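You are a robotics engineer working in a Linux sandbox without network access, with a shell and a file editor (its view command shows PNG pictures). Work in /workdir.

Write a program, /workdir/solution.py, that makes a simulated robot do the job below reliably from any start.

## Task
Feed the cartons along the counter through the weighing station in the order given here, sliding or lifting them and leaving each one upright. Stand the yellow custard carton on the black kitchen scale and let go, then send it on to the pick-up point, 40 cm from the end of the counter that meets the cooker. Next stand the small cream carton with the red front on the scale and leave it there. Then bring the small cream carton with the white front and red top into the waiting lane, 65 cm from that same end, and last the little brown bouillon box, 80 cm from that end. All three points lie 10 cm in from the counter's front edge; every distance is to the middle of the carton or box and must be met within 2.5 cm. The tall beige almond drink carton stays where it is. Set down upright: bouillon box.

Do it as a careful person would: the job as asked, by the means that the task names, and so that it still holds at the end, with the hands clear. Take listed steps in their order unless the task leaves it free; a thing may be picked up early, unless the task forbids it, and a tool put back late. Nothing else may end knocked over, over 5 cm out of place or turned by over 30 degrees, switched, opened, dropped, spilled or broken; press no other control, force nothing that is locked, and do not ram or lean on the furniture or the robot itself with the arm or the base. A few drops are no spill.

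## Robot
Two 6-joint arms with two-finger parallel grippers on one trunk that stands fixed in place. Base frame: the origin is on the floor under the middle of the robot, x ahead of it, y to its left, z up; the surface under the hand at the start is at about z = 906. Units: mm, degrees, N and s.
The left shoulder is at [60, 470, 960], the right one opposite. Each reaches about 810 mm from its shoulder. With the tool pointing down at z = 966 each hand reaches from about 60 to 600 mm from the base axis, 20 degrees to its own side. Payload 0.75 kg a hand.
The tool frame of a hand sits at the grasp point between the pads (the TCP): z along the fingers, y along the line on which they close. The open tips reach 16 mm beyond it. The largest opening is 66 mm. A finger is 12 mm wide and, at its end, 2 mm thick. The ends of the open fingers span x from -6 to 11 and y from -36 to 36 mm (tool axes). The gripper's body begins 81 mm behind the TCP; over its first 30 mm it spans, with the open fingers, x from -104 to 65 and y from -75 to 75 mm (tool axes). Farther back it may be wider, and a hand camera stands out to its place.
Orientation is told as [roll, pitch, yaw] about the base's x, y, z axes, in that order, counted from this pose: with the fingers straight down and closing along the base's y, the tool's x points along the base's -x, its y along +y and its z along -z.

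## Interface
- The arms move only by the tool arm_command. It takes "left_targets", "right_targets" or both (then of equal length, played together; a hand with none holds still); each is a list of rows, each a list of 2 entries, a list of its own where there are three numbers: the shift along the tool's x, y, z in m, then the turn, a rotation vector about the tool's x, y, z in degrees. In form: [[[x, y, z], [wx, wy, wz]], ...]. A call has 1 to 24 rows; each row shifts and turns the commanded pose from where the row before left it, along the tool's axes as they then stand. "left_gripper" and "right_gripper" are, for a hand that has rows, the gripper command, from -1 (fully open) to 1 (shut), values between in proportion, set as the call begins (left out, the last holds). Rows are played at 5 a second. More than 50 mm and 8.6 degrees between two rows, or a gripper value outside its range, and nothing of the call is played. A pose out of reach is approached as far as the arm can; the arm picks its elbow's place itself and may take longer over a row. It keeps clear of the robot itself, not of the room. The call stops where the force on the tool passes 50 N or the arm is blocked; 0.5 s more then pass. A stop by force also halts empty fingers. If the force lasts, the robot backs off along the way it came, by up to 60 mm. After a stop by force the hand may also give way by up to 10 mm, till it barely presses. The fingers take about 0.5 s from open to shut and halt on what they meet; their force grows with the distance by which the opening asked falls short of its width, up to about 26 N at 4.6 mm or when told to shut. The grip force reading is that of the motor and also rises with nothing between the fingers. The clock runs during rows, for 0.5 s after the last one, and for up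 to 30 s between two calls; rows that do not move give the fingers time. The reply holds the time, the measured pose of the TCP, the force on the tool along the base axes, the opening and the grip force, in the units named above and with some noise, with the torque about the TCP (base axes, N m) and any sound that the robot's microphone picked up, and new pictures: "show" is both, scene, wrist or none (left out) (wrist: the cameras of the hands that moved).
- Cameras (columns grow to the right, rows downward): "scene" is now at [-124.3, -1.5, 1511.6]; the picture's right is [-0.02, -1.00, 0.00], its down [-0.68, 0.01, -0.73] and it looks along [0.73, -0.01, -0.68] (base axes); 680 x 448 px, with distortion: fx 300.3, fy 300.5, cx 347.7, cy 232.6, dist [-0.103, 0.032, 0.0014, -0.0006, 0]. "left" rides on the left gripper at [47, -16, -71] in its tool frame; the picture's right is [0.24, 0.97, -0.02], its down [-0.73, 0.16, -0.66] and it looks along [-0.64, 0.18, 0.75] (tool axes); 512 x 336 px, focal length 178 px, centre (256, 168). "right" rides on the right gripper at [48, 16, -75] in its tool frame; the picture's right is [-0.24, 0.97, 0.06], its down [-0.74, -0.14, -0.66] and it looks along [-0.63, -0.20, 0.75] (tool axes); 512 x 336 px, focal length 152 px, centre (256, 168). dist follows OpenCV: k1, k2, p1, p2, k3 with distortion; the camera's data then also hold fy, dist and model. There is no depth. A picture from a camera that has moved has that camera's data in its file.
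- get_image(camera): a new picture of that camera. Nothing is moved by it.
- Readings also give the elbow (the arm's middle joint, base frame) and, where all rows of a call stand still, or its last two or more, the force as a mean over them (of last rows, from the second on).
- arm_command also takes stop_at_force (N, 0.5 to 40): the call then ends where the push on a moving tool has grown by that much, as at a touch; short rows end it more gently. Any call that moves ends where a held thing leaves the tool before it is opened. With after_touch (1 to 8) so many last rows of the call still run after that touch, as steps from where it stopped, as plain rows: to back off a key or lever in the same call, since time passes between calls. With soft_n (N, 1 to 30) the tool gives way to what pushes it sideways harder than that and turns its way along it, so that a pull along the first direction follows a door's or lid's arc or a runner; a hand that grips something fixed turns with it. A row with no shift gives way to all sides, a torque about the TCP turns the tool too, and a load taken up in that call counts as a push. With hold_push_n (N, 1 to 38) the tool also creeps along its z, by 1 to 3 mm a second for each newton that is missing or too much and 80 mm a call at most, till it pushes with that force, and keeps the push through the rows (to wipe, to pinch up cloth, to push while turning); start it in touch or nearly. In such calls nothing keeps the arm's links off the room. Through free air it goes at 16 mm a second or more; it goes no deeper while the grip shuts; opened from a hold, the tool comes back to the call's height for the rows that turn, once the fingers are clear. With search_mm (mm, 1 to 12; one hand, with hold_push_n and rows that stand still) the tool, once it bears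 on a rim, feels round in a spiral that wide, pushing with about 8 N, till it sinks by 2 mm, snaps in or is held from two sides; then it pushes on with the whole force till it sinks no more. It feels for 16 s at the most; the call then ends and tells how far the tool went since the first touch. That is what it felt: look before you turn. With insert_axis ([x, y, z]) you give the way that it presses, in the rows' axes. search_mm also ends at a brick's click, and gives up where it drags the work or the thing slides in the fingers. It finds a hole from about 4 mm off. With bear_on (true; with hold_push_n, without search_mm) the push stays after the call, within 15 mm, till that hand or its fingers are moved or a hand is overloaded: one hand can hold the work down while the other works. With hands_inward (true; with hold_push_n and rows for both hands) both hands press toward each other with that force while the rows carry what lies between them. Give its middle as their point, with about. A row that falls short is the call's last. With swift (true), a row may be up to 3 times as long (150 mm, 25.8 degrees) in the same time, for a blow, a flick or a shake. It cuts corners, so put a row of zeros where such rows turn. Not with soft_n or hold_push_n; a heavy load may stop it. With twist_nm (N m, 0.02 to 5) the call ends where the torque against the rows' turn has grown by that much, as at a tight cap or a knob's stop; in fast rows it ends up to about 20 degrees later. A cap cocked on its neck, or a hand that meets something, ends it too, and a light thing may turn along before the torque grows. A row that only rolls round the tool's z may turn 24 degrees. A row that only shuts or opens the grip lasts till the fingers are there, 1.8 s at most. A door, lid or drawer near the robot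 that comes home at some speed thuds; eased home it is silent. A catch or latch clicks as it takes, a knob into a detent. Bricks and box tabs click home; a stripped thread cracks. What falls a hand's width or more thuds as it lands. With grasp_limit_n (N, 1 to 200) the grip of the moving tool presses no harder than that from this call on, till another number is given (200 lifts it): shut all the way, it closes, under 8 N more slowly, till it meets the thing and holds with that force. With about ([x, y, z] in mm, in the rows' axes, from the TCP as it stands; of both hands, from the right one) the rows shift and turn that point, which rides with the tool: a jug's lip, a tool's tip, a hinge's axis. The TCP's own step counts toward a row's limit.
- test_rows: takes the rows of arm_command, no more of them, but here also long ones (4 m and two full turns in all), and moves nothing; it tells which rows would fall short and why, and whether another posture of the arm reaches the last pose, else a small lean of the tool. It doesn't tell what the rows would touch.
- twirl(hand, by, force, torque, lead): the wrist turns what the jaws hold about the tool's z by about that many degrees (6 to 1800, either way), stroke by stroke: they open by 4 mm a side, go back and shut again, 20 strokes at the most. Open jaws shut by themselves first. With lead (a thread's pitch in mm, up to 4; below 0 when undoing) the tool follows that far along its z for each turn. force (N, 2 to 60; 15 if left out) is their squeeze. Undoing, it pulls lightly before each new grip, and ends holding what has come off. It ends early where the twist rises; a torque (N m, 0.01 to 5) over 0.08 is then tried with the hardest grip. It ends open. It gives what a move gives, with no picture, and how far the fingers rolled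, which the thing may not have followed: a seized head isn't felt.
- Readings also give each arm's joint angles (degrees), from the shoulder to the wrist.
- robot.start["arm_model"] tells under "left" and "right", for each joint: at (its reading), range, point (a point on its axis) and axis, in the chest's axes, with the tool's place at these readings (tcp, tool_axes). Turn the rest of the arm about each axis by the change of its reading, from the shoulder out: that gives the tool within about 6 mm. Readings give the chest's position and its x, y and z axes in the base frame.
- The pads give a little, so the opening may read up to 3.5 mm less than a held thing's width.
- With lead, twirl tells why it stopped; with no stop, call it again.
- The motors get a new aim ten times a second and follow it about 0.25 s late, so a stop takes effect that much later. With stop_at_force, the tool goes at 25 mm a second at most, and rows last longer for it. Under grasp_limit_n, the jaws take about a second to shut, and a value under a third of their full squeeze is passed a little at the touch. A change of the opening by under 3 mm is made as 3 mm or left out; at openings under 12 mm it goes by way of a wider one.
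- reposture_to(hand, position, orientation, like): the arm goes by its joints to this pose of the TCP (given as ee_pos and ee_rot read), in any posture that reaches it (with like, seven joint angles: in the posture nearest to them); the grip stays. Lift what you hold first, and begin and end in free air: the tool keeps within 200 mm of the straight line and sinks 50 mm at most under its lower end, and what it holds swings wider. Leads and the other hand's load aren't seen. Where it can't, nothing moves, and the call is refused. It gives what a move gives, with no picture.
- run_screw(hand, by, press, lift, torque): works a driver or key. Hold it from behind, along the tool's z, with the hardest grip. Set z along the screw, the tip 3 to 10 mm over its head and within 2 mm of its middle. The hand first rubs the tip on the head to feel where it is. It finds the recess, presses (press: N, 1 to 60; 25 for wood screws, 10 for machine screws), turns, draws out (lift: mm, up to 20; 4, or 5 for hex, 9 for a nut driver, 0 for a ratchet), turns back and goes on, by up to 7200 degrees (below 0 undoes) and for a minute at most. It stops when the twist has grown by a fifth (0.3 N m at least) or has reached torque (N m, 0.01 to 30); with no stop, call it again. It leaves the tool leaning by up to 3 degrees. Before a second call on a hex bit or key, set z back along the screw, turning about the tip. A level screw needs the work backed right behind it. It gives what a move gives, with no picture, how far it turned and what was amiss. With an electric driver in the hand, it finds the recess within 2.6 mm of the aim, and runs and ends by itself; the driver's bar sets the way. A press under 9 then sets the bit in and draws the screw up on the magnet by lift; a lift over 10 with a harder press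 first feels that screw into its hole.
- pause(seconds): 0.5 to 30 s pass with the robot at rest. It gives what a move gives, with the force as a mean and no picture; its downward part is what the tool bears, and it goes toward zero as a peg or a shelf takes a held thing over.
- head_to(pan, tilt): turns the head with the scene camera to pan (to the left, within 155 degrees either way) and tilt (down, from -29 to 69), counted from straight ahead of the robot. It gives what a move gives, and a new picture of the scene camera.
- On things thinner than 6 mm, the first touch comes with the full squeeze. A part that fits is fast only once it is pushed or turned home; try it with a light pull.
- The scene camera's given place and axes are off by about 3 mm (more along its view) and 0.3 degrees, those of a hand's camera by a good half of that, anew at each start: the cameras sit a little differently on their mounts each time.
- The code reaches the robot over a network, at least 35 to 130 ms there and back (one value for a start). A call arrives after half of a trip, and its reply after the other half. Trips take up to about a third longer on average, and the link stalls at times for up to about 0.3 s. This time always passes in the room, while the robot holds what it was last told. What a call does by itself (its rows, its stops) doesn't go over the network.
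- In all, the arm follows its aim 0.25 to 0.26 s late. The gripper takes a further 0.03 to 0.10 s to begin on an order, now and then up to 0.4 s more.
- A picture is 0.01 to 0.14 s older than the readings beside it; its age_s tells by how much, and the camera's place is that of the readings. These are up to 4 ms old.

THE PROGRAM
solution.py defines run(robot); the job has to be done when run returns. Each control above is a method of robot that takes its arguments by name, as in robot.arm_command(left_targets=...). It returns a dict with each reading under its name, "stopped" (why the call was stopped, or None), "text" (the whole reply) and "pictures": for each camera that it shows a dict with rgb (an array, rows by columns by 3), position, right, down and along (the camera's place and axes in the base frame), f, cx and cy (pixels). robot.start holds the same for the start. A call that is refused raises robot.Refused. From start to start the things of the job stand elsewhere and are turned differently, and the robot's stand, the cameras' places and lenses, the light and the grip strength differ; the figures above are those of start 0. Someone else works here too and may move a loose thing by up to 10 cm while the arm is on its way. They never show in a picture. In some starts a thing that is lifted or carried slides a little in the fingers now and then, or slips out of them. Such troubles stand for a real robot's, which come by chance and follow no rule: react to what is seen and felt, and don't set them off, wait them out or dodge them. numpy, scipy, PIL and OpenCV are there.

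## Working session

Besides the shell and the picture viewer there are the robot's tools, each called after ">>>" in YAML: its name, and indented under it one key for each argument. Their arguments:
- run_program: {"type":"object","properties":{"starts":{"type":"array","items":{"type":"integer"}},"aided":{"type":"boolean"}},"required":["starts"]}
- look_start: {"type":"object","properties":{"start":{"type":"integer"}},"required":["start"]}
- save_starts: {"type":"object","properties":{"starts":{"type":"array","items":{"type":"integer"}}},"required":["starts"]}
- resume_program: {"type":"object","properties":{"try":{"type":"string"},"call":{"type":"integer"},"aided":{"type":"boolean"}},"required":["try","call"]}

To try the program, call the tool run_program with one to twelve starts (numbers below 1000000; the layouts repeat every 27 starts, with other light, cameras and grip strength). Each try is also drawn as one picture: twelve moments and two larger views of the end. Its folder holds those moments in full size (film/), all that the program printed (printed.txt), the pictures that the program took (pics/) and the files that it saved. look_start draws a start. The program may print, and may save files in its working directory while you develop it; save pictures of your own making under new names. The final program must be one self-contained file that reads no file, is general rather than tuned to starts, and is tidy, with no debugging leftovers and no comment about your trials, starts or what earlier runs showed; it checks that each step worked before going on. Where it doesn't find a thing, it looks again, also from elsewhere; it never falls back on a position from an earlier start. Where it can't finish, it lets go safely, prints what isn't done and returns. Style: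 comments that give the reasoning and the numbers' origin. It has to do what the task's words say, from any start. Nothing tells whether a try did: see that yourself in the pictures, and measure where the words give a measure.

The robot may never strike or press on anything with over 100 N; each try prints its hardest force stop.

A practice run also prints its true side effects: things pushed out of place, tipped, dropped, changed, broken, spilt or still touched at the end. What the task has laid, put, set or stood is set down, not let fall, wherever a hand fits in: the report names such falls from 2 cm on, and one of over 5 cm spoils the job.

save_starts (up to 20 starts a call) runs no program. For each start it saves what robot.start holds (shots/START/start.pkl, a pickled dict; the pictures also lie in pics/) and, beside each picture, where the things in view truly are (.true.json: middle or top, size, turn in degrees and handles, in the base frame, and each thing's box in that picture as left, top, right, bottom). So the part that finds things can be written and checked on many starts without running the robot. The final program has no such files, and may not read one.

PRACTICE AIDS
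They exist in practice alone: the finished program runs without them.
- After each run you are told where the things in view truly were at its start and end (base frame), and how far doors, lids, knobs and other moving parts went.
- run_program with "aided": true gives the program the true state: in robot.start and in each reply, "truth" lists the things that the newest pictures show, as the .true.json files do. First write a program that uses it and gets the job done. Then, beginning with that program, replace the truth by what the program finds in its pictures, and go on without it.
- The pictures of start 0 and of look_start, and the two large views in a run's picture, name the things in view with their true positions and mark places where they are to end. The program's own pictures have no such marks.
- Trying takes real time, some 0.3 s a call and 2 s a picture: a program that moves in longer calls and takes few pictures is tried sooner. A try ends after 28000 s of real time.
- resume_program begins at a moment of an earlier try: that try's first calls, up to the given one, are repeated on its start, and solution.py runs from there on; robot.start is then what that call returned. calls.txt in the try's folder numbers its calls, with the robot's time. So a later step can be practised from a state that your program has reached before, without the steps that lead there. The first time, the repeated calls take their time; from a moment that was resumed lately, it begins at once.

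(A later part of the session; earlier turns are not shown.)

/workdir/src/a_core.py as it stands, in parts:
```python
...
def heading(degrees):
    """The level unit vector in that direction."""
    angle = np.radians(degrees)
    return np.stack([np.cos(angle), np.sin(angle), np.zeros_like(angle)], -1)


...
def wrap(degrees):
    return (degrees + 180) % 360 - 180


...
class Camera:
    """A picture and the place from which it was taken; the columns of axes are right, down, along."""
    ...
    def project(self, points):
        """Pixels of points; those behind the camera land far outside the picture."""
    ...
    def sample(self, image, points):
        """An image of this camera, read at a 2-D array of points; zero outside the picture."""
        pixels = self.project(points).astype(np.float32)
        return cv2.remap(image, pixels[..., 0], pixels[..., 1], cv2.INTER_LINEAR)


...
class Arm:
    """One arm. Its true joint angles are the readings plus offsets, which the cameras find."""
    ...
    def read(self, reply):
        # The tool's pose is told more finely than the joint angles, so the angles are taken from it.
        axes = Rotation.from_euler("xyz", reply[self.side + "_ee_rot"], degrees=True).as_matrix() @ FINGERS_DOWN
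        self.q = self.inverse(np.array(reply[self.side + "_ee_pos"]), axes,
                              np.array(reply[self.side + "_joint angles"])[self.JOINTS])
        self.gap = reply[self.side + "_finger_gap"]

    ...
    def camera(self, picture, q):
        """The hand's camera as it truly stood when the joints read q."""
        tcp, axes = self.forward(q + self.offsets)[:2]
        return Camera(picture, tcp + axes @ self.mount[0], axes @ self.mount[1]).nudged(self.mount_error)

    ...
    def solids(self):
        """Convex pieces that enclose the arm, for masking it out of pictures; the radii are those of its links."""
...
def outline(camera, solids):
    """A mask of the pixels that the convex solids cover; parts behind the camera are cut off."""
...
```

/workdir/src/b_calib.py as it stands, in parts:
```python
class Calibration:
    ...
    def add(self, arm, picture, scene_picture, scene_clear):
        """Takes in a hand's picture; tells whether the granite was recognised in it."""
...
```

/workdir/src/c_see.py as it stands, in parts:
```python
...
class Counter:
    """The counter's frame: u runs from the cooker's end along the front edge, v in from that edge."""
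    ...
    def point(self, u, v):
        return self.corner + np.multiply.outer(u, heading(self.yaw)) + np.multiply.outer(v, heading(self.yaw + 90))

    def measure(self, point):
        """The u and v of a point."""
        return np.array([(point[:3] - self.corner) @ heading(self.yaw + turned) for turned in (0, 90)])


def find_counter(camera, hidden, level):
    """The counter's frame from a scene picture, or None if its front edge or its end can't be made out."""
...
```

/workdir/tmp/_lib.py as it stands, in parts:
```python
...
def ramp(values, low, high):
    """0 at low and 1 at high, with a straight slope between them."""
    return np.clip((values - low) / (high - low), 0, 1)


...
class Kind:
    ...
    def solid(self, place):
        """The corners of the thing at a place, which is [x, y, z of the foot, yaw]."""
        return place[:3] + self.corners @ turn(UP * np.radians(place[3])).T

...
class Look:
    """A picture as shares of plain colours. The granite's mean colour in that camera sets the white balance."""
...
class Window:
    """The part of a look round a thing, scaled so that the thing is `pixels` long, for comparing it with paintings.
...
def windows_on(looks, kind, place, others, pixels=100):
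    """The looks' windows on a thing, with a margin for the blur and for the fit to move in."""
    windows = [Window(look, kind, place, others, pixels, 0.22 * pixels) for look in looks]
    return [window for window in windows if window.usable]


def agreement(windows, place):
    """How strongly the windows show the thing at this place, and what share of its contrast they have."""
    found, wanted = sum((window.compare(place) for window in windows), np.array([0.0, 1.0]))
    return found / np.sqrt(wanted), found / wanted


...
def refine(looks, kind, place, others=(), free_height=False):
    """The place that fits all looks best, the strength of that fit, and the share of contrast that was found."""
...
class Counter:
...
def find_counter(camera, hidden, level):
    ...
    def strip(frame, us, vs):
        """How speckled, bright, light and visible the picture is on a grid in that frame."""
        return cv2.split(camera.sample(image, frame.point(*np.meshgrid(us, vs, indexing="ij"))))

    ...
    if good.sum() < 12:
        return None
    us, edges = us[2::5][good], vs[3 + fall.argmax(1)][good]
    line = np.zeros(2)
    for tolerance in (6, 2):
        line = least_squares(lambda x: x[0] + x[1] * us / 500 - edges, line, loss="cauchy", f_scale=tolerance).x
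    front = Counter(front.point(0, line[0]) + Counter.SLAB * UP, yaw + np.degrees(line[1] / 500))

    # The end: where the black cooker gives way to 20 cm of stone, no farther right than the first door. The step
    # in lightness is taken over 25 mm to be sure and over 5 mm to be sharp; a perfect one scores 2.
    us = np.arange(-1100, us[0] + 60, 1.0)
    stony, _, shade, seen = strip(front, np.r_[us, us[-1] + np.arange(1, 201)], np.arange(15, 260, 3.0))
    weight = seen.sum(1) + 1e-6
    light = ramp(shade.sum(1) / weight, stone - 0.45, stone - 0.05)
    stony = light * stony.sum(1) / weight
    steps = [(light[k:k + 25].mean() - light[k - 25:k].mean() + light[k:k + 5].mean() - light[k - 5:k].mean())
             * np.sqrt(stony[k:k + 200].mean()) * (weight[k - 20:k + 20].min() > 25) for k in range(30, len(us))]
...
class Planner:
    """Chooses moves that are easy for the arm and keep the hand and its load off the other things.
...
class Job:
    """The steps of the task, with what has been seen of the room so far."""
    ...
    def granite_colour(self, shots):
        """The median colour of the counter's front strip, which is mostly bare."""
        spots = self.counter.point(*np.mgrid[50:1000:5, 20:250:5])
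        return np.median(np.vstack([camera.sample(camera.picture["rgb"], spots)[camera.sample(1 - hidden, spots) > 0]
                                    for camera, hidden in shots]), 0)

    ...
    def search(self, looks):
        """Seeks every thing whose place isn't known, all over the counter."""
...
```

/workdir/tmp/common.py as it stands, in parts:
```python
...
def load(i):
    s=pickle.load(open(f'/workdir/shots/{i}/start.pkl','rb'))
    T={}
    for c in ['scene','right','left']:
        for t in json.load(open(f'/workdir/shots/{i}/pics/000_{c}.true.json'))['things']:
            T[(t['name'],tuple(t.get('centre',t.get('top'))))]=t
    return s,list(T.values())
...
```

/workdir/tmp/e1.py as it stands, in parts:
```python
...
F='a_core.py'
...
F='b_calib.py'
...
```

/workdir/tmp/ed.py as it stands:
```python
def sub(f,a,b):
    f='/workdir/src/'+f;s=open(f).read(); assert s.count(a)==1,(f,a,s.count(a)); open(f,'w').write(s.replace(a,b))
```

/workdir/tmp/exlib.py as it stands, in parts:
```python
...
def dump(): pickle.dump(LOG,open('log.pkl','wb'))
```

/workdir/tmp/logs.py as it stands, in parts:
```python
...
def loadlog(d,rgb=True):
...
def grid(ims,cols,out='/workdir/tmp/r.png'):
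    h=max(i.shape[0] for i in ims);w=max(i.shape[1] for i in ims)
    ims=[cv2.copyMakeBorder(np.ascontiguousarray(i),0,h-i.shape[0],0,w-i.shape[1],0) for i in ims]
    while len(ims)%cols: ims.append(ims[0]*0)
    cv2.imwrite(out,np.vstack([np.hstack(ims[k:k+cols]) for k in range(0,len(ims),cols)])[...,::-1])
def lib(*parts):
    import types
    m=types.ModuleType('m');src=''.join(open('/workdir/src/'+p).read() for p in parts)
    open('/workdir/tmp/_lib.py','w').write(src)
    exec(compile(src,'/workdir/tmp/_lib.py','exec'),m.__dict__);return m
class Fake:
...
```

View /workdir/tmp/r.png

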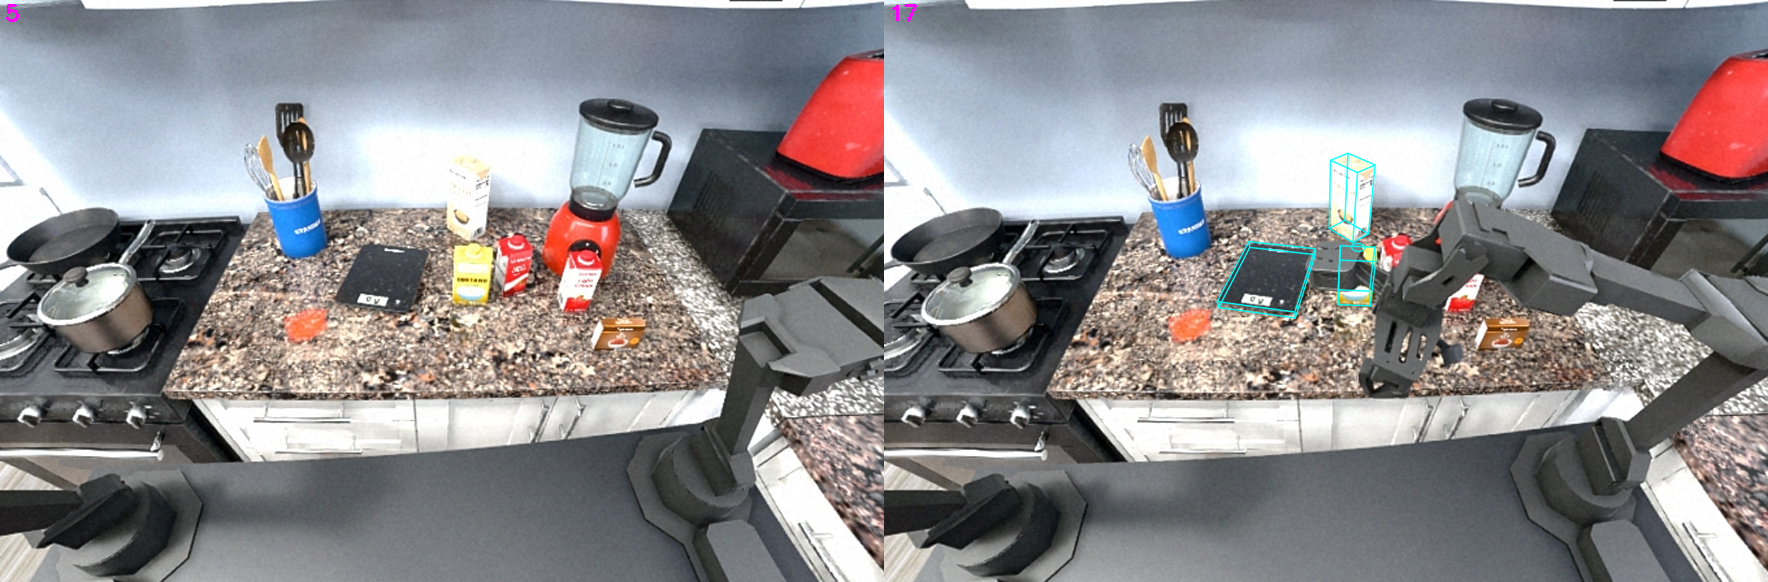

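>>> save_starts:
  starts: [200,201,202,203,204,205,206,207,208,209,210,211,212,213,214,215,216,217,218,219]

```text
shots/200: start.pkl, pics/000_scene.true.json, pics/000_right.true.json, pics/000_left.true.json
shots/201: start.pkl, pics/000_scene.true.json, pics/000_right.true.json, pics/000_left.true.json
shots/202: start.pkl, pics/000_scene.true.json, pics/000_right.true.json, pics/000_left.true.json
shots/203: start.pkl, pics/000_scene.true.json, pics/000_right.true.json, pics/000_left.true.json
shots/204: start.pkl, pics/000_scene.true.json, pics/000_right.true.json, pics/000_left.true.json
shots/205: start.pkl, pics/000_scene.true.json, pics/000_right.true.json, pics/000_left.true.json
shots/206: start.pkl, pics/000_scene.true.json, pics/000_right.true.json, pics/000_left.true.json
shots/207: start.pkl, pics/000_scene.true.json, pics/000_right.true.json, pics/000_left.true.json
shots/208: start.pkl, pics/000_scene.true.json, pics/000_right.true.json, pics/000_left.true.json
shots/209: start.pkl, pics/000_scene.true.json, pics/000_right.true.json, pics/000_left.true.json
shots/210: start.pkl, pics/000_scene.true.json, pics/000_right.true.json, pics/000_left.true.json
shots/211: start.pkl, pics/000_scene.true.json, pics/000_right.true.json, pics/000_left.true.json
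shots/212: start.pkl, pics/000_scene.true.json, pics/000_right.true.json, pics/000_left.true.json
shots/213: start.pkl, pics/000_scene.true.json, pics/000_right.true.json, pics/000_left.true.json
shots/214: start.pkl, pics/000_scene.true.json, pics/000_right.true.json, pics/000_left.true.json
shots/215: start.pkl, pics/000_scene.true.json, pics/000_right.true.json, pics/000_left.true.json
shots/216: start.pkl, pics/000_scene.true.json, pics/000_right.true.json, pics/000_left.true.json
shots/217: start.pkl, pics/000_scene.true.json, pics/000_right.true.json, pics/000_left.true.json
shots/218: start.pkl, pics/000_scene.true.json, pics/000_right.true.json, pics/000_left.true.json
shots/219: start.pkl, pics/000_scene.true.json, pics/000_right.true.json, pics/000_left.true.json
```

>>> save_starts:
  starts: [220,221,222,223,224,225,226,227,228,229,230,231,232,233,234,235,236,237,238,239]

```text
shots/220: start.pkl, pics/000_scene.true.json, pics/000_right.true.json, pics/000_left.true.json
shots/221: start.pkl, pics/000_scene.true.json, pics/000_right.true.json, pics/000_left.true.json
shots/222: start.pkl, pics/000_scene.true.json, pics/000_right.true.json, pics/000_left.true.json
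shots/223: start.pkl, pics/000_scene.true.json, pics/000_right.true.json, pics/000_left.true.json
shots/224: start.pkl, pics/000_scene.true.json, pics/000_right.true.json, pics/000_left.true.json
shots/225: start.pkl, pics/000_scene.true.json, pics/000_right.true.json, pics/000_left.true.json
shots/226: start.pkl, pics/000_scene.true.json, pics/000_right.true.json, pics/000_left.true.json
shots/227: start.pkl, pics/000_scene.true.json, pics/000_right.true.json, pics/000_left.true.json
shots/228: start.pkl, pics/000_scene.true.json, pics/000_right.true.json, pics/000_left.true.json
shots/229: start.pkl, pics/000_scene.true.json, pics/000_right.true.json, pics/000_left.true.json
shots/230: start.pkl, pics/000_scene.true.json, pics/000_right.true.json, pics/000_left.true.json
shots/231: start.pkl, pics/000_scene.true.json, pics/000_right.true.json, pics/000_left.true.json
shots/232: start.pkl, pics/000_scene.true.json, pics/000_right.true.json, pics/000_left.true.json
shots/233: start.pkl, pics/000_scene.true.json, pics/000_right.true.json, pics/000_left.true.json
shots/234: start.pkl, pics/000_scene.true.json, pics/000_right.true.json, pics/000_left.true.json
shots/235: start.pkl, pics/000_scene.true.json, pics/000_right.true.json, pics/000_left.true.json
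shots/236: start.pkl, pics/000_scene.true.json, pics/000_right.true.json, pics/000_left.true.json
shots/237: start.pkl, pics/000_scene.true.json, pics/000_right.true.json, pics/000_left.true.json
shots/238: start.pkl, pics/000_scene.true.json, pics/000_right.true.json, pics/000_left.true.json
shots/239: start.pkl, pics/000_scene.true.json, pics/000_right.true.json, pics/000_left.true.json
```

>>> save_starts:
  starts: [240,241,242,243,244,245,246,247,248,249,250,251,252,253,254,255,256,257,258,259]

```text
shots/240: start.pkl, pics/000_scene.true.json, pics/000_right.true.json, pics/000_left.true.json
shots/241: start.pkl, pics/000_scene.true.json, pics/000_right.true.json, pics/000_left.true.json
shots/242: start.pkl, pics/000_scene.true.json, pics/000_right.true.json, pics/000_left.true.json
shots/243: start.pkl, pics/000_scene.true.json, pics/000_right.true.json, pics/000_left.true.json
shots/244: start.pkl, pics/000_scene.true.json, pics/000_right.true.json, pics/000_left.true.json
shots/245: start.pkl, pics/000_scene.true.json, pics/000_right.true.json, pics/000_left.true.json
shots/246: start.pkl, pics/000_scene.true.json, pics/000_right.true.json, pics/000_left.true.json
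shots/247: start.pkl, pics/000_scene.true.json, pics/000_right.true.json, pics/000_left.true.json
shots/248: start.pkl, pics/000_scene.true.json, pics/000_right.true.json, pics/000_left.true.json
shots/249: start.pkl, pics/000_scene.true.json, pics/000_right.true.json, pics/000_left.true.json
shots/250: start.pkl, pics/000_scene.true.json, pics/000_right.true.json, pics/000_left.true.json
shots/251: start.pkl, pics/000_scene.true.json, pics/000_right.true.json, pics/000_left.true.json
shots/252: start.pkl, pics/000_scene.true.json, pics/000_right.true.json, pics/000_left.true.json
shots/253: start.pkl, pics/000_scene.true.json, pics/000_right.true.json, pics/000_left.true.json
shots/254: start.pkl, pics/000_scene.true.json, pics/000_right.true.json, pics/000_left.true.json
shots/255: start.pkl, pics/000_scene.true.json, pics/000_right.true.json, pics/000_left.true.json
shots/256: start.pkl, pics/000_scene.true.json, pics/000_right.true.json, pics/000_left.true.json
shots/257: start.pkl, pics/000_scene.true.json, pics/000_right.true.json, pics/000_left.true.json
shots/258: start.pkl, pics/000_scene.true.json, pics/000_right.true.json, pics/000_left.true.json
shots/259: start.pkl, pics/000_scene.true.json, pics/000_right.true.json, pics/000_left.true.json
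```

>>> save_starts:
  starts: [260,261,262,263,264,265,266,267,268,269,270,271,272,273,274,275,276,277,278,279]

```text
shots/260: start.pkl, pics/000_scene.true.json, pics/000_right.true.json, pics/000_left.true.json
shots/261: start.pkl, pics/000_scene.true.json, pics/000_right.true.json, pics/000_left.true.json
shots/262: start.pkl, pics/000_scene.true.json, pics/000_right.true.json, pics/000_left.true.json
shots/263: start.pkl, pics/000_scene.true.json, pics/000_right.true.json, pics/000_left.true.json
shots/264: start.pkl, pics/000_scene.true.json, pics/000_right.true.json, pics/000_left.true.json
shots/265: start.pkl, pics/000_scene.true.json, pics/000_right.true.json, pics/000_left.true.json
shots/266: start.pkl, pics/000_scene.true.json, pics/000_right.true.json, pics/000_left.true.json
shots/267: start.pkl, pics/000_scene.true.json, pics/000_right.true.json, pics/000_left.true.json
shots/268: start.pkl, pics/000_scene.true.json, pics/000_right.true.json, pics/000_left.true.json
shots/269: start.pkl, pics/000_scene.true.json, pics/000_right.true.json, pics/000_left.true.json
shots/270: start.pkl, pics/000_scene.true.json, pics/000_right.true.json, pics/000_left.true.json
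shots/271: start.pkl, pics/000_scene.true.json, pics/000_right.true.json, pics/000_left.true.json
shots/272: start.pkl, pics/000_scene.true.json, pics/000_right.true.json, pics/000_left.true.json
shots/273: start.pkl, pics/000_scene.true.json, pics/000_right.true.json, pics/000_left.true.json
shots/274: start.pkl, pics/000_scene.true.json, pics/000_right.true.json, pics/000_left.true.json
shots/275: start.pkl, pics/000_scene.true.json, pics/000_right.true.json, pics/000_left.true.json
shots/276: start.pkl, pics/000_scene.true.json, pics/000_right.true.json, pics/000_left.true.json
shots/277: start.pkl, pics/000_scene.true.json, pics/000_right.true.json, pics/000_left.true.json
shots/278: start.pkl, pics/000_scene.true.json, pics/000_right.true.json, pics/000_left.true.json
shots/279: start.pkl, pics/000_scene.true.json, pics/000_right.true.json, pics/000_left.true.json
```

```bash
cd /workdir && cat tmp/common.py; ls shots | wc -l; ls -d runs/*/log.pkl | wc -l; nproc
```

```text
import json,pickle,numpy as np,cv2,glob,os
from scipy.spatial.transform import Rotation as Ro
np.set_printoptions(precision=2,suppress=True,linewidth=200)
R0=np.diag([-1.,1,-1])
def load(i):
    s=pickle.load(open(f'/workdir/shots/{i}/start.pkl','rb'))
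    T={}
    for c in ['scene','right','left']:
        for t in json.load(open(f'/workdir/shots/{i}/pics/000_{c}.true.json'))['things']:
            T[(t['name'],tuple(t.get('centre',t.get('top'))))]=t
    return s,list(T.values())
def proj(p,X):
    X=np.asarray(X,float)
    R=np.array([p['right'],p['down'],p['along']])
    c=(X-np.asarray(p['position']))@R.T
    x=c[...,0]/c[...,2];y=c[...,1]/c[...,2]
    if 'dist' in p:
        k1,k2,p1,p2,k3=p['dist'];r=x*x+y*y;g=1+r*(k1+r*(k2+r*k3))
        x,y=x*g+2*p1*x*y+p2*(r+2*x*x),y*g+p1*(r+2*y*y)+2*p2*x*y
    return np.stack([p['f']*x+p['cx'],p.get('fy',p['f'])*y+p['cy']],-1)
113
57
2
```

```bash
cd /workdir/tmp && cat > cs.py <<'EOF'
# dataset of scene pictures with the true counter and things
from logs import *
from common import load
import re
m=lib('a_core.py','b_calib.py','c_see.py','d_plan.py','e_job.py')
ids=sorted(int(x) for x in os.listdir('/workdir/shots'));TR={}
D=[]
for i in ids:
    s,T=load(i);tr=TR.setdefault(i%27,{})
    for t in T: tr[(t['name'],tuple(np.round(np.array(t.get('centre',t.get('top')))/8)))]=t
    class Rb: start=s
    A=[m.Arm(Rb,x) for x in('left','right')];c=m.Camera(s['pictures']['scene'])
    D.append(dict(tag=f's{i}',lay=i%27,pic=s['pictures']['scene'],hid=m.outline(c,A[0].solids()+A[1].solids()),parked=False))
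for f in sorted(glob.glob('/workdir/runs/*/log.pkl')):
    d=f[:-8];i=int(d.split('start')[1])
    try: L=loadlog(d,False)
    except Exception as e: print(d,'skip');continue
    A=[m.Arm(Fake(L),x) for x in('left','right')];k=0
    for name,kw,r in L:
        if name=='head_to':
            p=r['pictures']['scene'];p['rgb']=cv2.imread(p['file'])[...,::-1].copy()
            for a in A: a.read(r)
            D.append(dict(tag=f'r{d[14:17]}_{i}_{k}',lay=i%27,pic=p,hid=m.outline(m.Camera(p),A[0].solids()+A[1].solids()),parked=True));k+=1
TR[8][('counter worktop',0)]=dict(name='counter worktop',top=[509,-688,912.],yaw=-131.);TR[13][('counter worktop',0)]=dict(name='counter worktop',top=[585,-67,916.],yaw=-92.)
pickle.dump((D,{k:list(v.values()) for k,v in TR.items()}),open('cs.pkl','wb'));print(len(D),sum(d['parked'] for d in D))
EOF
python3 cs.py && cat > ct.py <<'EOF'
from logs import *
import multiprocessing as mp,sys
m=lib('a_core.py','b_calib.py','c_see.py','d_plan.py','e_job.py')
D,TR=pickle.load(open('/workdir/tmp/cs.pkl','rb'))
def true(d):
    w=[t for t in TR[d['lay']] if t['name']=='counter worktop'][0]
    return m.Counter(np.array(w['top'])-543*m.heading(w['yaw'])-308*m.heading(w['yaw']+90),w['yaw'])
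def one(k):
    d=D[k];T=true(d);F=m.find_counter(m.Camera(d['pic']),d['hid'],T.corner[2])
    return np.r_[T.measure(F.point(600,100))-[600,100],F.yaw-T.yaw] if F else np.full(3,np.nan)
if __name__=='__main__':
    cv2.setNumThreads(0);E=np.array(mp.Pool(2).map(one,range(len(D))))
    bad=~(np.abs(E[:,:2]).max(1)<16)
    print('none',[d['tag'] for d,e in zip(D,E) if np.isnan(e[0])]);print('wrong',[(d['tag'],e.round().tolist()) for d,e,b in zip(D,E,bad) if b and not np.isnan(e[0])])
    print((~bad).sum(),E[~bad].mean(0),E[~bad].std(0))
EOF
time python3 ct.py
```

```text
/workdir/runs/005_start0 skip
/workdir/runs/006_start0 skip
/workdir/runs/007_start8 skip
/workdir/runs/008_start12 skip
/workdir/runs/008_start2 skip
/workdir/runs/008_start8 skip
/workdir/runs/009_start0 skip
/workdir/runs/009_start1 skip
/workdir/runs/009_start5 skip
/workdir/runs/009_start6 skip
/workdir/runs/010_start0 skip
/workdir/runs/011_start0 skip
/workdir/runs/012_start14 skip
/workdir/runs/012_start2 skip
/workdir/runs/012_start20 skip
/workdir/runs/012_start22 skip
/workdir/runs/012_start4 skip
/workdir/runs/012_start8 skip
/workdir/runs/019_start10 skip
/workdir/runs/019_start13 skip
/workdir/runs/019_start17 skip
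/workdir/runs/019_start2 skip
/workdir/runs/019_start26 skip
/workdir/runs/019_start4 skipTraceback (most recent call last):
  File "/workdir/tmp/cs.py", line 18, in <module>
    A=[m.Arm(Fake(L),x) for x in('left','right')];k=0
       ~~~~~^^^^^^^^^^^
  File "/workdir/tmp/_lib.py", line 154, in __init__
    camera = Camera(robot.start["pictures"][side])
  File "/workdir/tmp/_lib.py", line 91, in __init__
    self.size = picture["rgb"].shape[1::-1]
                ~~~~~~~^^^^^^^
KeyError: 'rgb'
python3.13: can't open file '/workdir/tmp/ct.py': [Errno 2] No such file or directory

real	0m0.012s
user	0m0.008s
sys	0m0.004s
```

```bash
cd /workdir/tmp && python3 - <<'EOF'
s=open('cs.py').read()
a=s.index("for f in sorted(glob");b=s.index("TR[8]")
s=s[:a]+'''L=loadlog('/workdir/runs/025_start72');A=[m.Arm(Fake(L),x) for x in('left','right')]
for a in A: a.read([r for n,k,r in L if n=='head_to'][0])
done=set()
for d in sorted(glob.glob('/workdir/runs/*_start*'))[::-1]:
    i=int(d.split('start')[1])
    if int(d[14:17])<19 or i in done: continue
    done.add(i)
    for k,f in enumerate(sorted(glob.glob(d+'/pics/*_scene.png'))[1:3]):
        j=json.load(open(f[:-3]+'json'));p=dict(j,rgb=cv2.imread(f)[...,::-1].copy())
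        D.append(dict(tag=f'r{i}_{k}',lay=i%27,pic=p,hid=m.outline(m.Camera(p),A[0].solids()+A[1].solids()),parked=True))
'''+s[b:]
open('cs.py','w').write(s)
EOF
python3 cs.py; cat > ct.py <<'EOF'
from logs import *
import multiprocessing as mp,sys
m=lib('a_core.py','b_calib.py','c_see.py','d_plan.py','e_job.py')
D,TR=pickle.load(open('/workdir/tmp/cs.pkl','rb'))
def true(d):
    w=[t for t in TR[d['lay']] if t['name']=='counter worktop'][0]
    return m.Counter(np.array(w['top'])-543*m.heading(w['yaw'])-308*m.heading(w['yaw']+90),w['yaw'])
def one(k):
    d=D[k];T=true(d);F=m.find_counter(m.Camera(d['pic']),d['hid'],T.corner[2])
    return np.r_[T.measure(F.point(600,100))-[600,100],F.yaw-T.yaw] if F else np.full(3,np.nan)
if __name__=='__main__':
    cv2.setNumThreads(0);E=np.array(mp.Pool(2).map(one,range(len(D))))
    bad=~(np.abs(E[:,:2]).max(1)<16)
    print('none',[d['tag'] for d,e in zip(D,E) if np.isnan(e[0])]);print('wrong',[(d['tag'],e.round().tolist()) for d,e,b in zip(D,E,bad) if b and not np.isnan(e[0])])
    print((~bad).sum(),E[~bad].mean(0),E[~bad].std(0))
EOF
time python3 ct.py
```

```text
173 60
none ['s2', 's4', 's18', 's218', 's225', 's237', 's256', 's264', 's276', 'r48_0', 'r46_0', 'r38_1', 'r33_1', 'r28_1']
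wrong [('s29', [-398.0, 9.0, -0.0]), ('r72_1', [-436.0, 4.0, 0.0]), ('r33_0', [-437.0, -3.0, -1.0]), ('r28_0', [-444.0, 2.0, -0.0])]
155 [-1.3  1.8 -0. ] [4.9 4.1 0.4]
real	0m39.966s
user	1m17.196s
sys	0m0.723s
```

```bash
cd /workdir/tmp && cat > cv.py <<'EOF'
from ct import *
ims=[]
for tag in sys.argv[1:]:
    d=[d for d in D if d['tag']==tag][0];T=true(d);c=m.Camera(d['pic'])
    P=T.point(*np.meshgrid(np.arange(-650,1250,3.),np.arange(420,-130,-3.)))
    im=c.sample(d['pic']['rgb'],P);h=c.sample(d['hid'],P);im[h>0]=im[h>0]//2+np.uint8([0,0,100]);cv2.putText(im,tag,(5,15),0,.5,(255,0,255),2);ims.append(im)
grid(ims,3)
EOF
python3 cv.py s2 s4 s18 s218 s225 s237 s256 s264 s276 r48_0 r46_0 r38_1 r33_1 r28_1 s29 r72_1 r33_0 r28_0
```

```text
(no output)
```

View /workdir/tmp/r.png

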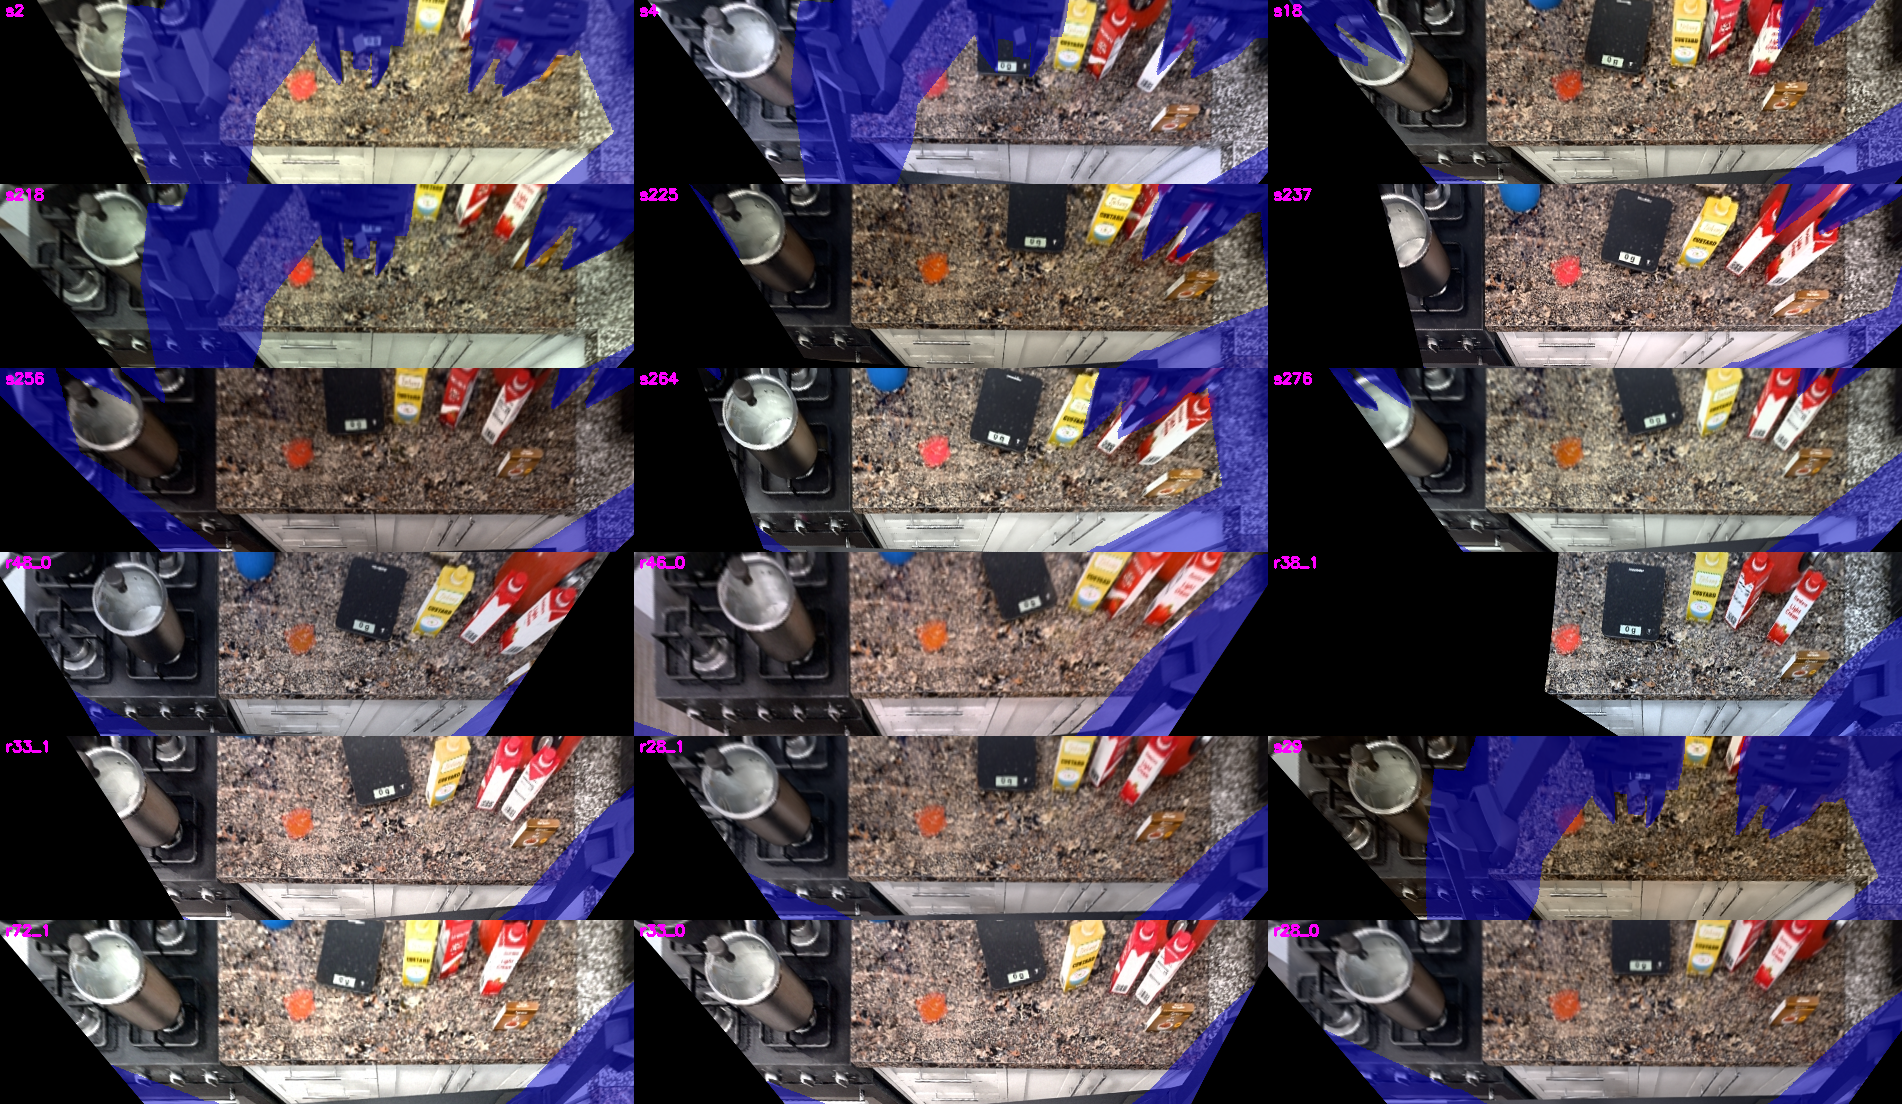

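```bash
cd /workdir/tmp && cat > e7.py <<'EOF'
from ed import sub
s=open('/workdir/src/c_see.py').read();a=s.index("    # The end: where the black")
open('/workdir/src/c_see.py','w').write(s[:a]+'''    # The end, roughly: the cut that leaves the most dark on its left and the most stone between it and the middle
    # of the doors. A shiny pot on the cooker is outweighed by the black hob between it and the counter.
    us = np.arange(np.median(us) - Counter.LENGTH, np.median(us), 1.0)
    _, _, shade, seen = strip(front, us, np.arange(15, 200, 3.0))
    light = ramp(shade.sum(1) / (seen.sum(1) + 1e-6), stone - 0.45, stone - 0.05)
    cut = np.clip(np.cumsum(light - 0.5).argmin(), 80, len(us) - 80)

    # Finely: the steepest step near it. It has to be in plain view, with 6 cm of cooker and of stone beside it.
    def step(k, width):
        return light[k:k + width].mean() - light[k - width:k].mean()

    end = max(range(cut - 20, cut + 21), key=lambda k: step(k, 25) + step(k, 5))
    if step(end, 60) < 0.4 or seen[end - 60:end + 60].mean(1).min() < 0.4:
        return None
    return Counter(front.point(us[end] - 3, 0), front.yaw)   # the last 3 mm are rounded off and look dark
''')
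EOF
python3 e7.py; python3 ct.py; cat > cu.py <<'EOF'
import re
from ct import *
src=open('/workdir/tmp/_lib.py').read().replace("    if step(end, 60) < 0.4","    global DBG;DBG=(step(end,60),light[end-60:end].mean(),light[end:end+60].mean(),np.convolve(light[end+5:],np.ones(60)/60,'valid').min(),np.cumsum((light[:end]-.5)[::-1])[60:].max(),end-cut,votes,good.sum())\n    if step(end, 60) < 0.4")
exec(src,m.__dict__)
def two(k): e=one(k);return np.r_[m.DBG,e[0]]
E=np.array(mp.Pool(2).map(two,range(len(D))));E=E[~np.isnan(E[:,-1])];np.set_printoptions(precision=2);print(np.percentile(E,[0,2,50,98,100],axis=0))
EOF
python3 cu.py
```

```text
none ['s2', 's4', 's29', 's218', 'r48_1', 'r38_1']
wrong []
167 [-1.5  1.7 -0.1] [4.7 4.2 0.4]
[[  0.78   0.     0.78   0.66 -30.5    0.    25.5   24.   -13.87]
 [  0.84   0.     0.85   0.72 -30.5    1.    26.54  29.   -12.2 ]
 [  0.99   0.     0.99   0.97 -30.22   1.    46.97  54.    -0.86]
 [  0.99   0.05   1.     1.   -27.15   2.    61.67  70.     6.23]
 [  1.     0.07   1.     1.   -24.5    2.    63.64  72.    10.5 ]]
```

```bash
cd /workdir/tmp && cat > cw.py <<'EOF'
from ct import *
def truths(d,T):
    g=lambda n:[t for t in TR[d['lay']] if t['name']==n];Z=T.corner[2];pl=lambda t:np.r_[t['centre'][:2],Z,t['yaw']]
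    cr=sorted(g('light cream carton'),key=lambda t:T.measure(np.array(t['centre']))[0]);t=g('kitchen scale pan')[0]
    P={m.CUSTARD:pl(g('custard carton')[0]),m.RED_CREAM:pl(cr[0]),m.WHITE_CREAM:pl(cr[-1]),m.BOUILLON:pl(g('bouillon box')[0]),m.SCALE:np.r_[np.array(t['top'])-18*m.heading(t['yaw']+90)-17.7*m.UP,t['yaw']]}
    if g('blender lid'): P[m.BLENDER]=pl(g('blender lid')[0])
    return P
def mkjob(d):
    T=true(d);j=m.Job.__new__(m.Job);j.counter=T;j.places={};j.planner=m.Planner(T,j.places);c=m.Camera(d['pic'])
    return j,m.Look(c,d['hid'],j.granite_colour([(c,d['hid'])])),truths(d,T)
def one(k):
    d=D[k];j,look,P=mkjob(d);j.search([look]);out=[];sh={}
    for kind,p in P.items():
        oth=[q.solid(x) for q,x in P.items() if q not in(kind,m.SCALE,m.BLENDER)]
        cover=m.outline(look.camera,[kind.solid(p)]);vis=1-d['hid'][cover>0].mean() if cover.any() else 0
        px=look.camera.project(kind.solid(p));vis*=((px>0)&(px<look.camera.size)).all(1).mean()
        if kind in j.places:
            e=j.places[kind]-p;dy=abs(m.wrap(e[3]*360/kind.period))*kind.period/360
            if np.hypot(*e[:2])>(22 if kind in m.NEEDED else 35) or dy>25: out.append(f'{kind.name[:3]} off {np.hypot(*e[:2]):.0f} yaw {dy:.0f} vis {vis:.1f}')
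            elif vis>.9: sh[kind.name[:3]]=m.agreement(m.windows_on([look],kind,j.places[kind],oth),j.places[kind])
        elif vis>0.6: out.append(f'{kind.name[:3]} MISSING vis {vis:.1f}')
    return d['tag'],out,sh,(j.counter.measure(j.places[m.ALMOND]) if m.ALMOND in j.places else None)
if __name__=='__main__':
    cv2.setNumThreads(0);K=[k for k,d in enumerate(D) if not sys.argv[1:] or d['tag'] in sys.argv[1:]]
    R=mp.Pool(2).map(one,K,1);pickle.dump(R,open('cw.pkl','wb'))
    for t,o,_,_ in R:
        if o: print(t,'; '.join(o))
    for n in('cus','red','whi','bou','sca','ble'):
        A=np.array([r[2][n] for r in R if n in r[2]])
        if len(A): print(n,len(A),'strength',np.percentile(A[:,0],[0,5,50]),'share',np.percentile(100*A[:,1],[0,5,50]))
EOF
export OMP_NUM_THREADS=1 OPENBLAS_NUM_THREADS=1; (time python3 cw.py) > cw.txt 2>&1; cat cw.txt
```

```text
Still running in the background as job /tmp/bash_jobs.1000/346d3135fc5a (pid 5017).
```

```bash
cd /workdir/tmp && cat cw.txt | cut -c1-150
```

```text
s3 red MISSING vis 0.6
s5 red MISSING vis 1.0
s11 red MISSING vis 1.0; whi MISSING vis 1.0
s14 red MISSING vis 1.0
s17 red MISSING vis 1.0
s20 red MISSING vis 1.0
s26 red MISSING vis 1.0
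s29 red MISSING vis 0.7
s203 bou off 271 yaw 80 vis 0.0
s204 red MISSING vis 1.0
s209 red MISSING vis 1.0
s213 cus off 23 yaw 4 vis 1.0; red MISSING vis 1.0; bou off 27 yaw 1 vis 1.0
s215 red MISSING vis 1.0
s220 red MISSING vis 0.9
s225 red MISSING vis 0.7
s226 red MISSING vis 1.0
s230 bou off 282 yaw 78 vis 0.0
s236 red MISSING vis 1.0
s242 red MISSING vis 1.0
s249 red MISSING vis 1.0
s257 red MISSING vis 0.8
s264 whi MISSING vis 1.0
s267 red MISSING vis 1.0
s269 red MISSING vis 1.0
s273 bou off 288 yaw 34 vis 0.0
cus 154 strength [15.5 19.2 31.5] share [35.9 44.2 70.2]
red 123 strength [12.7 18.3 23.6] share [36.8 46.3 58.2]
whi 97 strength [19.1 21.3 26.2] share [49.9 55.9 67.8]
bou 130 strength [19.  21.8 25. ] share [42.6 49.  58.7]
sca 164 strength [19.4 20.5 23.2] share [58.7 62.4 70.1]
ble 32 strength [ 9.6 10.6 13.6] share [52.9 56.7 69.3]

real	13m13.137s
user	25m43.973s
sys	0m3.233s
```

```bash
cd /workdir/tmp && cat > cx.py <<'EOF'
from cw import *
R=pickle.load(open('cw.pkl','rb'));ims=[]
for n,kind,cnt in(('cus',m.CUSTARD,7),('red',m.RED_CREAM,3),('bou',m.BOUILLON,2)):
    low=sorted((r[2][n][1],r[0]) for r in R if n in r[2])[:cnt];print(n,[(round(a,2),b) for a,b in low])
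    for a,tag in low:
        d=[d for d in D if d['tag']==tag][0];j,look,P=mkjob(d);p=m.refine([look],kind,P[kind])[0]
        w=m.Window(look,kind,p,[],100,22);print('  ',tag,j.granite_colour([(look.camera,d['hid'])]),end='')
        im=np.hstack([w.cut(d['pic']['rgb']).clip(0,255).astype(np.uint8),(np.dstack([w.seen,w.seen[...,1:]])*255).astype(np.uint8)])
        im=cv2.resize(im,None,fx=1.3,fy=1.3);cv2.putText(im,tag,(2,12),0,.45,(255,0,255),1);ims.append(im)
    print()
grid(ims,4)
EOF
python3 cx.py
```

```text
cus [(np.float64(0.36), 's11'), (np.float64(0.37), 's221'), (np.float64(0.37), 's261'), (np.float64(0.38), 's247'), (np.float64(0.39), 's200'), (np.float64(0.41), 'r83_0'), (np.float64(0.42), 'r83_1')]
   s11 [148. 119. 101.]   s221 [182. 164. 161.]   s261 [149. 112. 101.]   s247 [155. 130. 118.]   s200 [176. 144. 126.]   r83_0 [176. 147. 131.]   r83_1 [176. 147. 131.]
red [(np.float64(0.37), 's200'), (np.float64(0.39), 'r57_1'), (np.float64(0.42), 'r57_0')]
   s200 [176. 144. 126.]   r57_1 [144. 115.  95.]   r57_0 [136.5 108.   89. ]
bou [(np.float64(0.43), 's3'), (np.float64(0.45), 's246')]
   s3 [106.  87.  75.]   s246 [136. 108.  93.]
```

View /workdir/tmp/r.png

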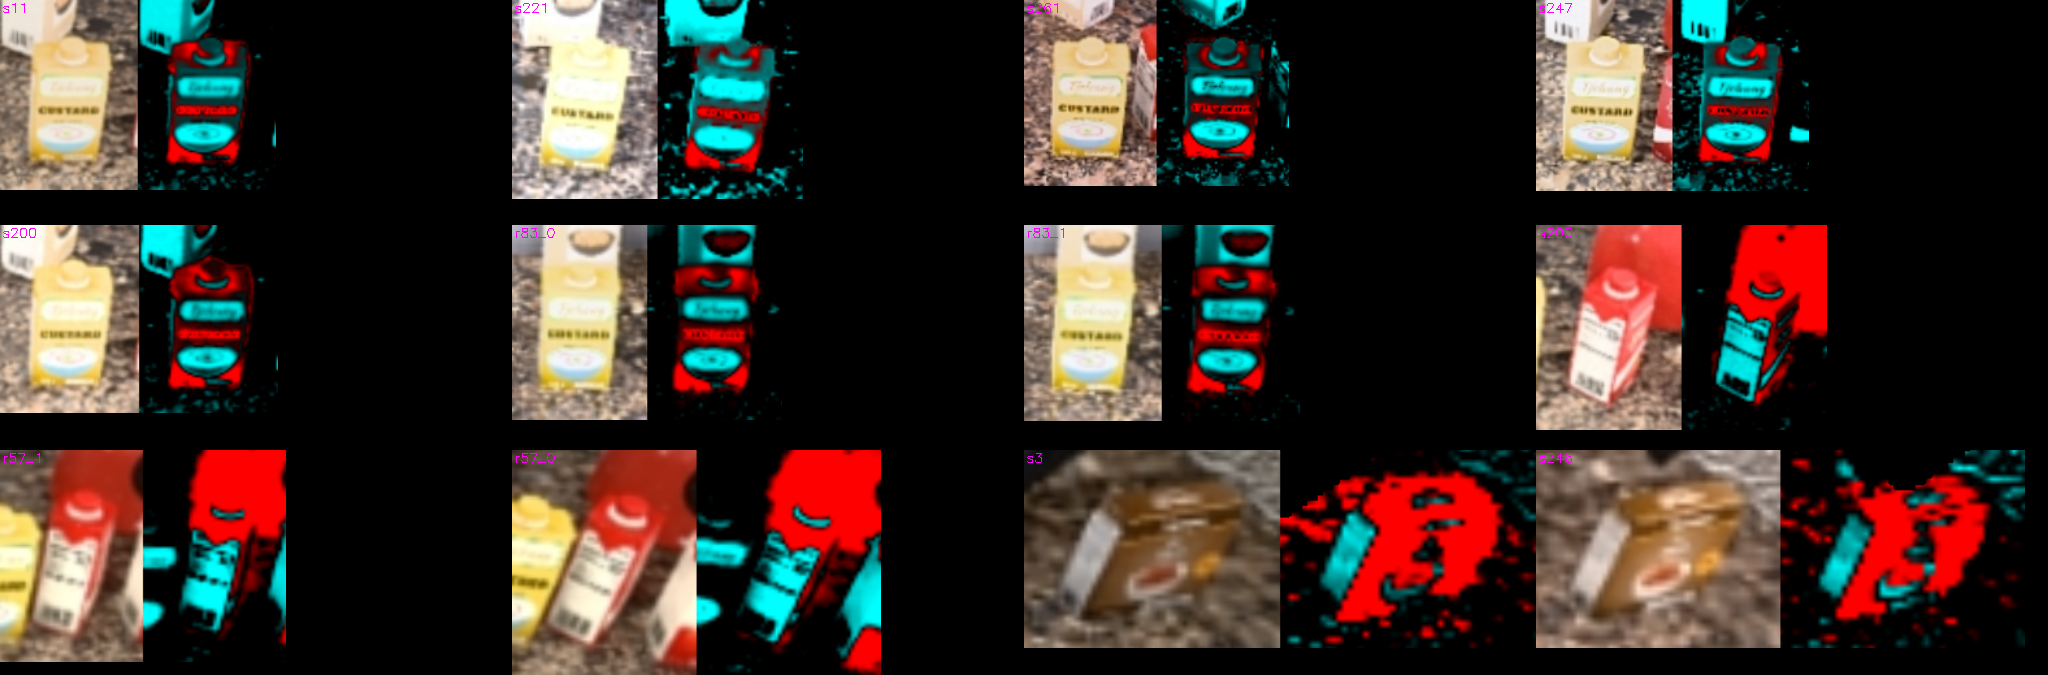

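```bash
cd /workdir/tmp && cat > cy.py <<'EOF'
from cw import *
def variants(d,g0):
    rgb=d['pic']['rgb'].astype(np.float32);grey=g0.mean();r,g,b=cv2.split(rgb*np.float32(grey/g0));ramp=m.ramp
    red=(r-np.maximum(g,b))/(r+20);y=(g-b)/(g+20);rest=ramp(red,0.2,0.1)*ramp(g,0.6*grey,grey)
    return [ramp(y,a,c)*rest for a,c in((0.05,0.3),(0.04,0.2),(0.03,0.15),(0.02,0.2))]
def one(k):
    d=D[k];j,look,P=mkjob(d);kind=m.CUSTARD
    if d['hid'][m.outline(look.camera,[kind.solid(P[kind])])>0].mean()>.1: return None
    p,s,sh=m.refine([look],kind,P[kind]);out=[sh];bg=[]
    spots=j.counter.point(*np.mgrid[350:800:5,20:150:5]);bg.append(look.camera.sample(look.shares['yellow'].astype(np.float32),spots).mean())
    for v in variants(d,j.granite_colour([(look.camera,d['hid'])])):
        look.shares['yellow']=v;out.append(m.agreement(m.windows_on([look],kind,p,[]),p)[1]);bg.append(look.camera.sample(v.astype(np.float32),spots).mean())
    return out+bg
E=np.array([e for e in mp.Pool(2).map(one,range(len(D))) if e]);np.set_printoptions(precision=2);print(np.percentile(E,[0,3,10,50,100],axis=0))
EOF
export OMP_NUM_THREADS=1 OPENBLAS_NUM_THREADS=1; python3 cy.py
```

```text
[[0.36 0.48 0.59 0.66 0.6  0.   0.   0.   0.   0.01]
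 [0.41 0.56 0.68 0.68 0.67 0.   0.   0.   0.01 0.01]
 [0.5  0.63 0.71 0.71 0.7  0.   0.   0.   0.01 0.01]
 [0.7  0.75 0.76 0.76 0.76 0.   0.   0.01 0.02 0.02]
 [0.84 0.85 0.84 0.83 0.83 0.01 0.01 0.03 0.04 0.04]]
```

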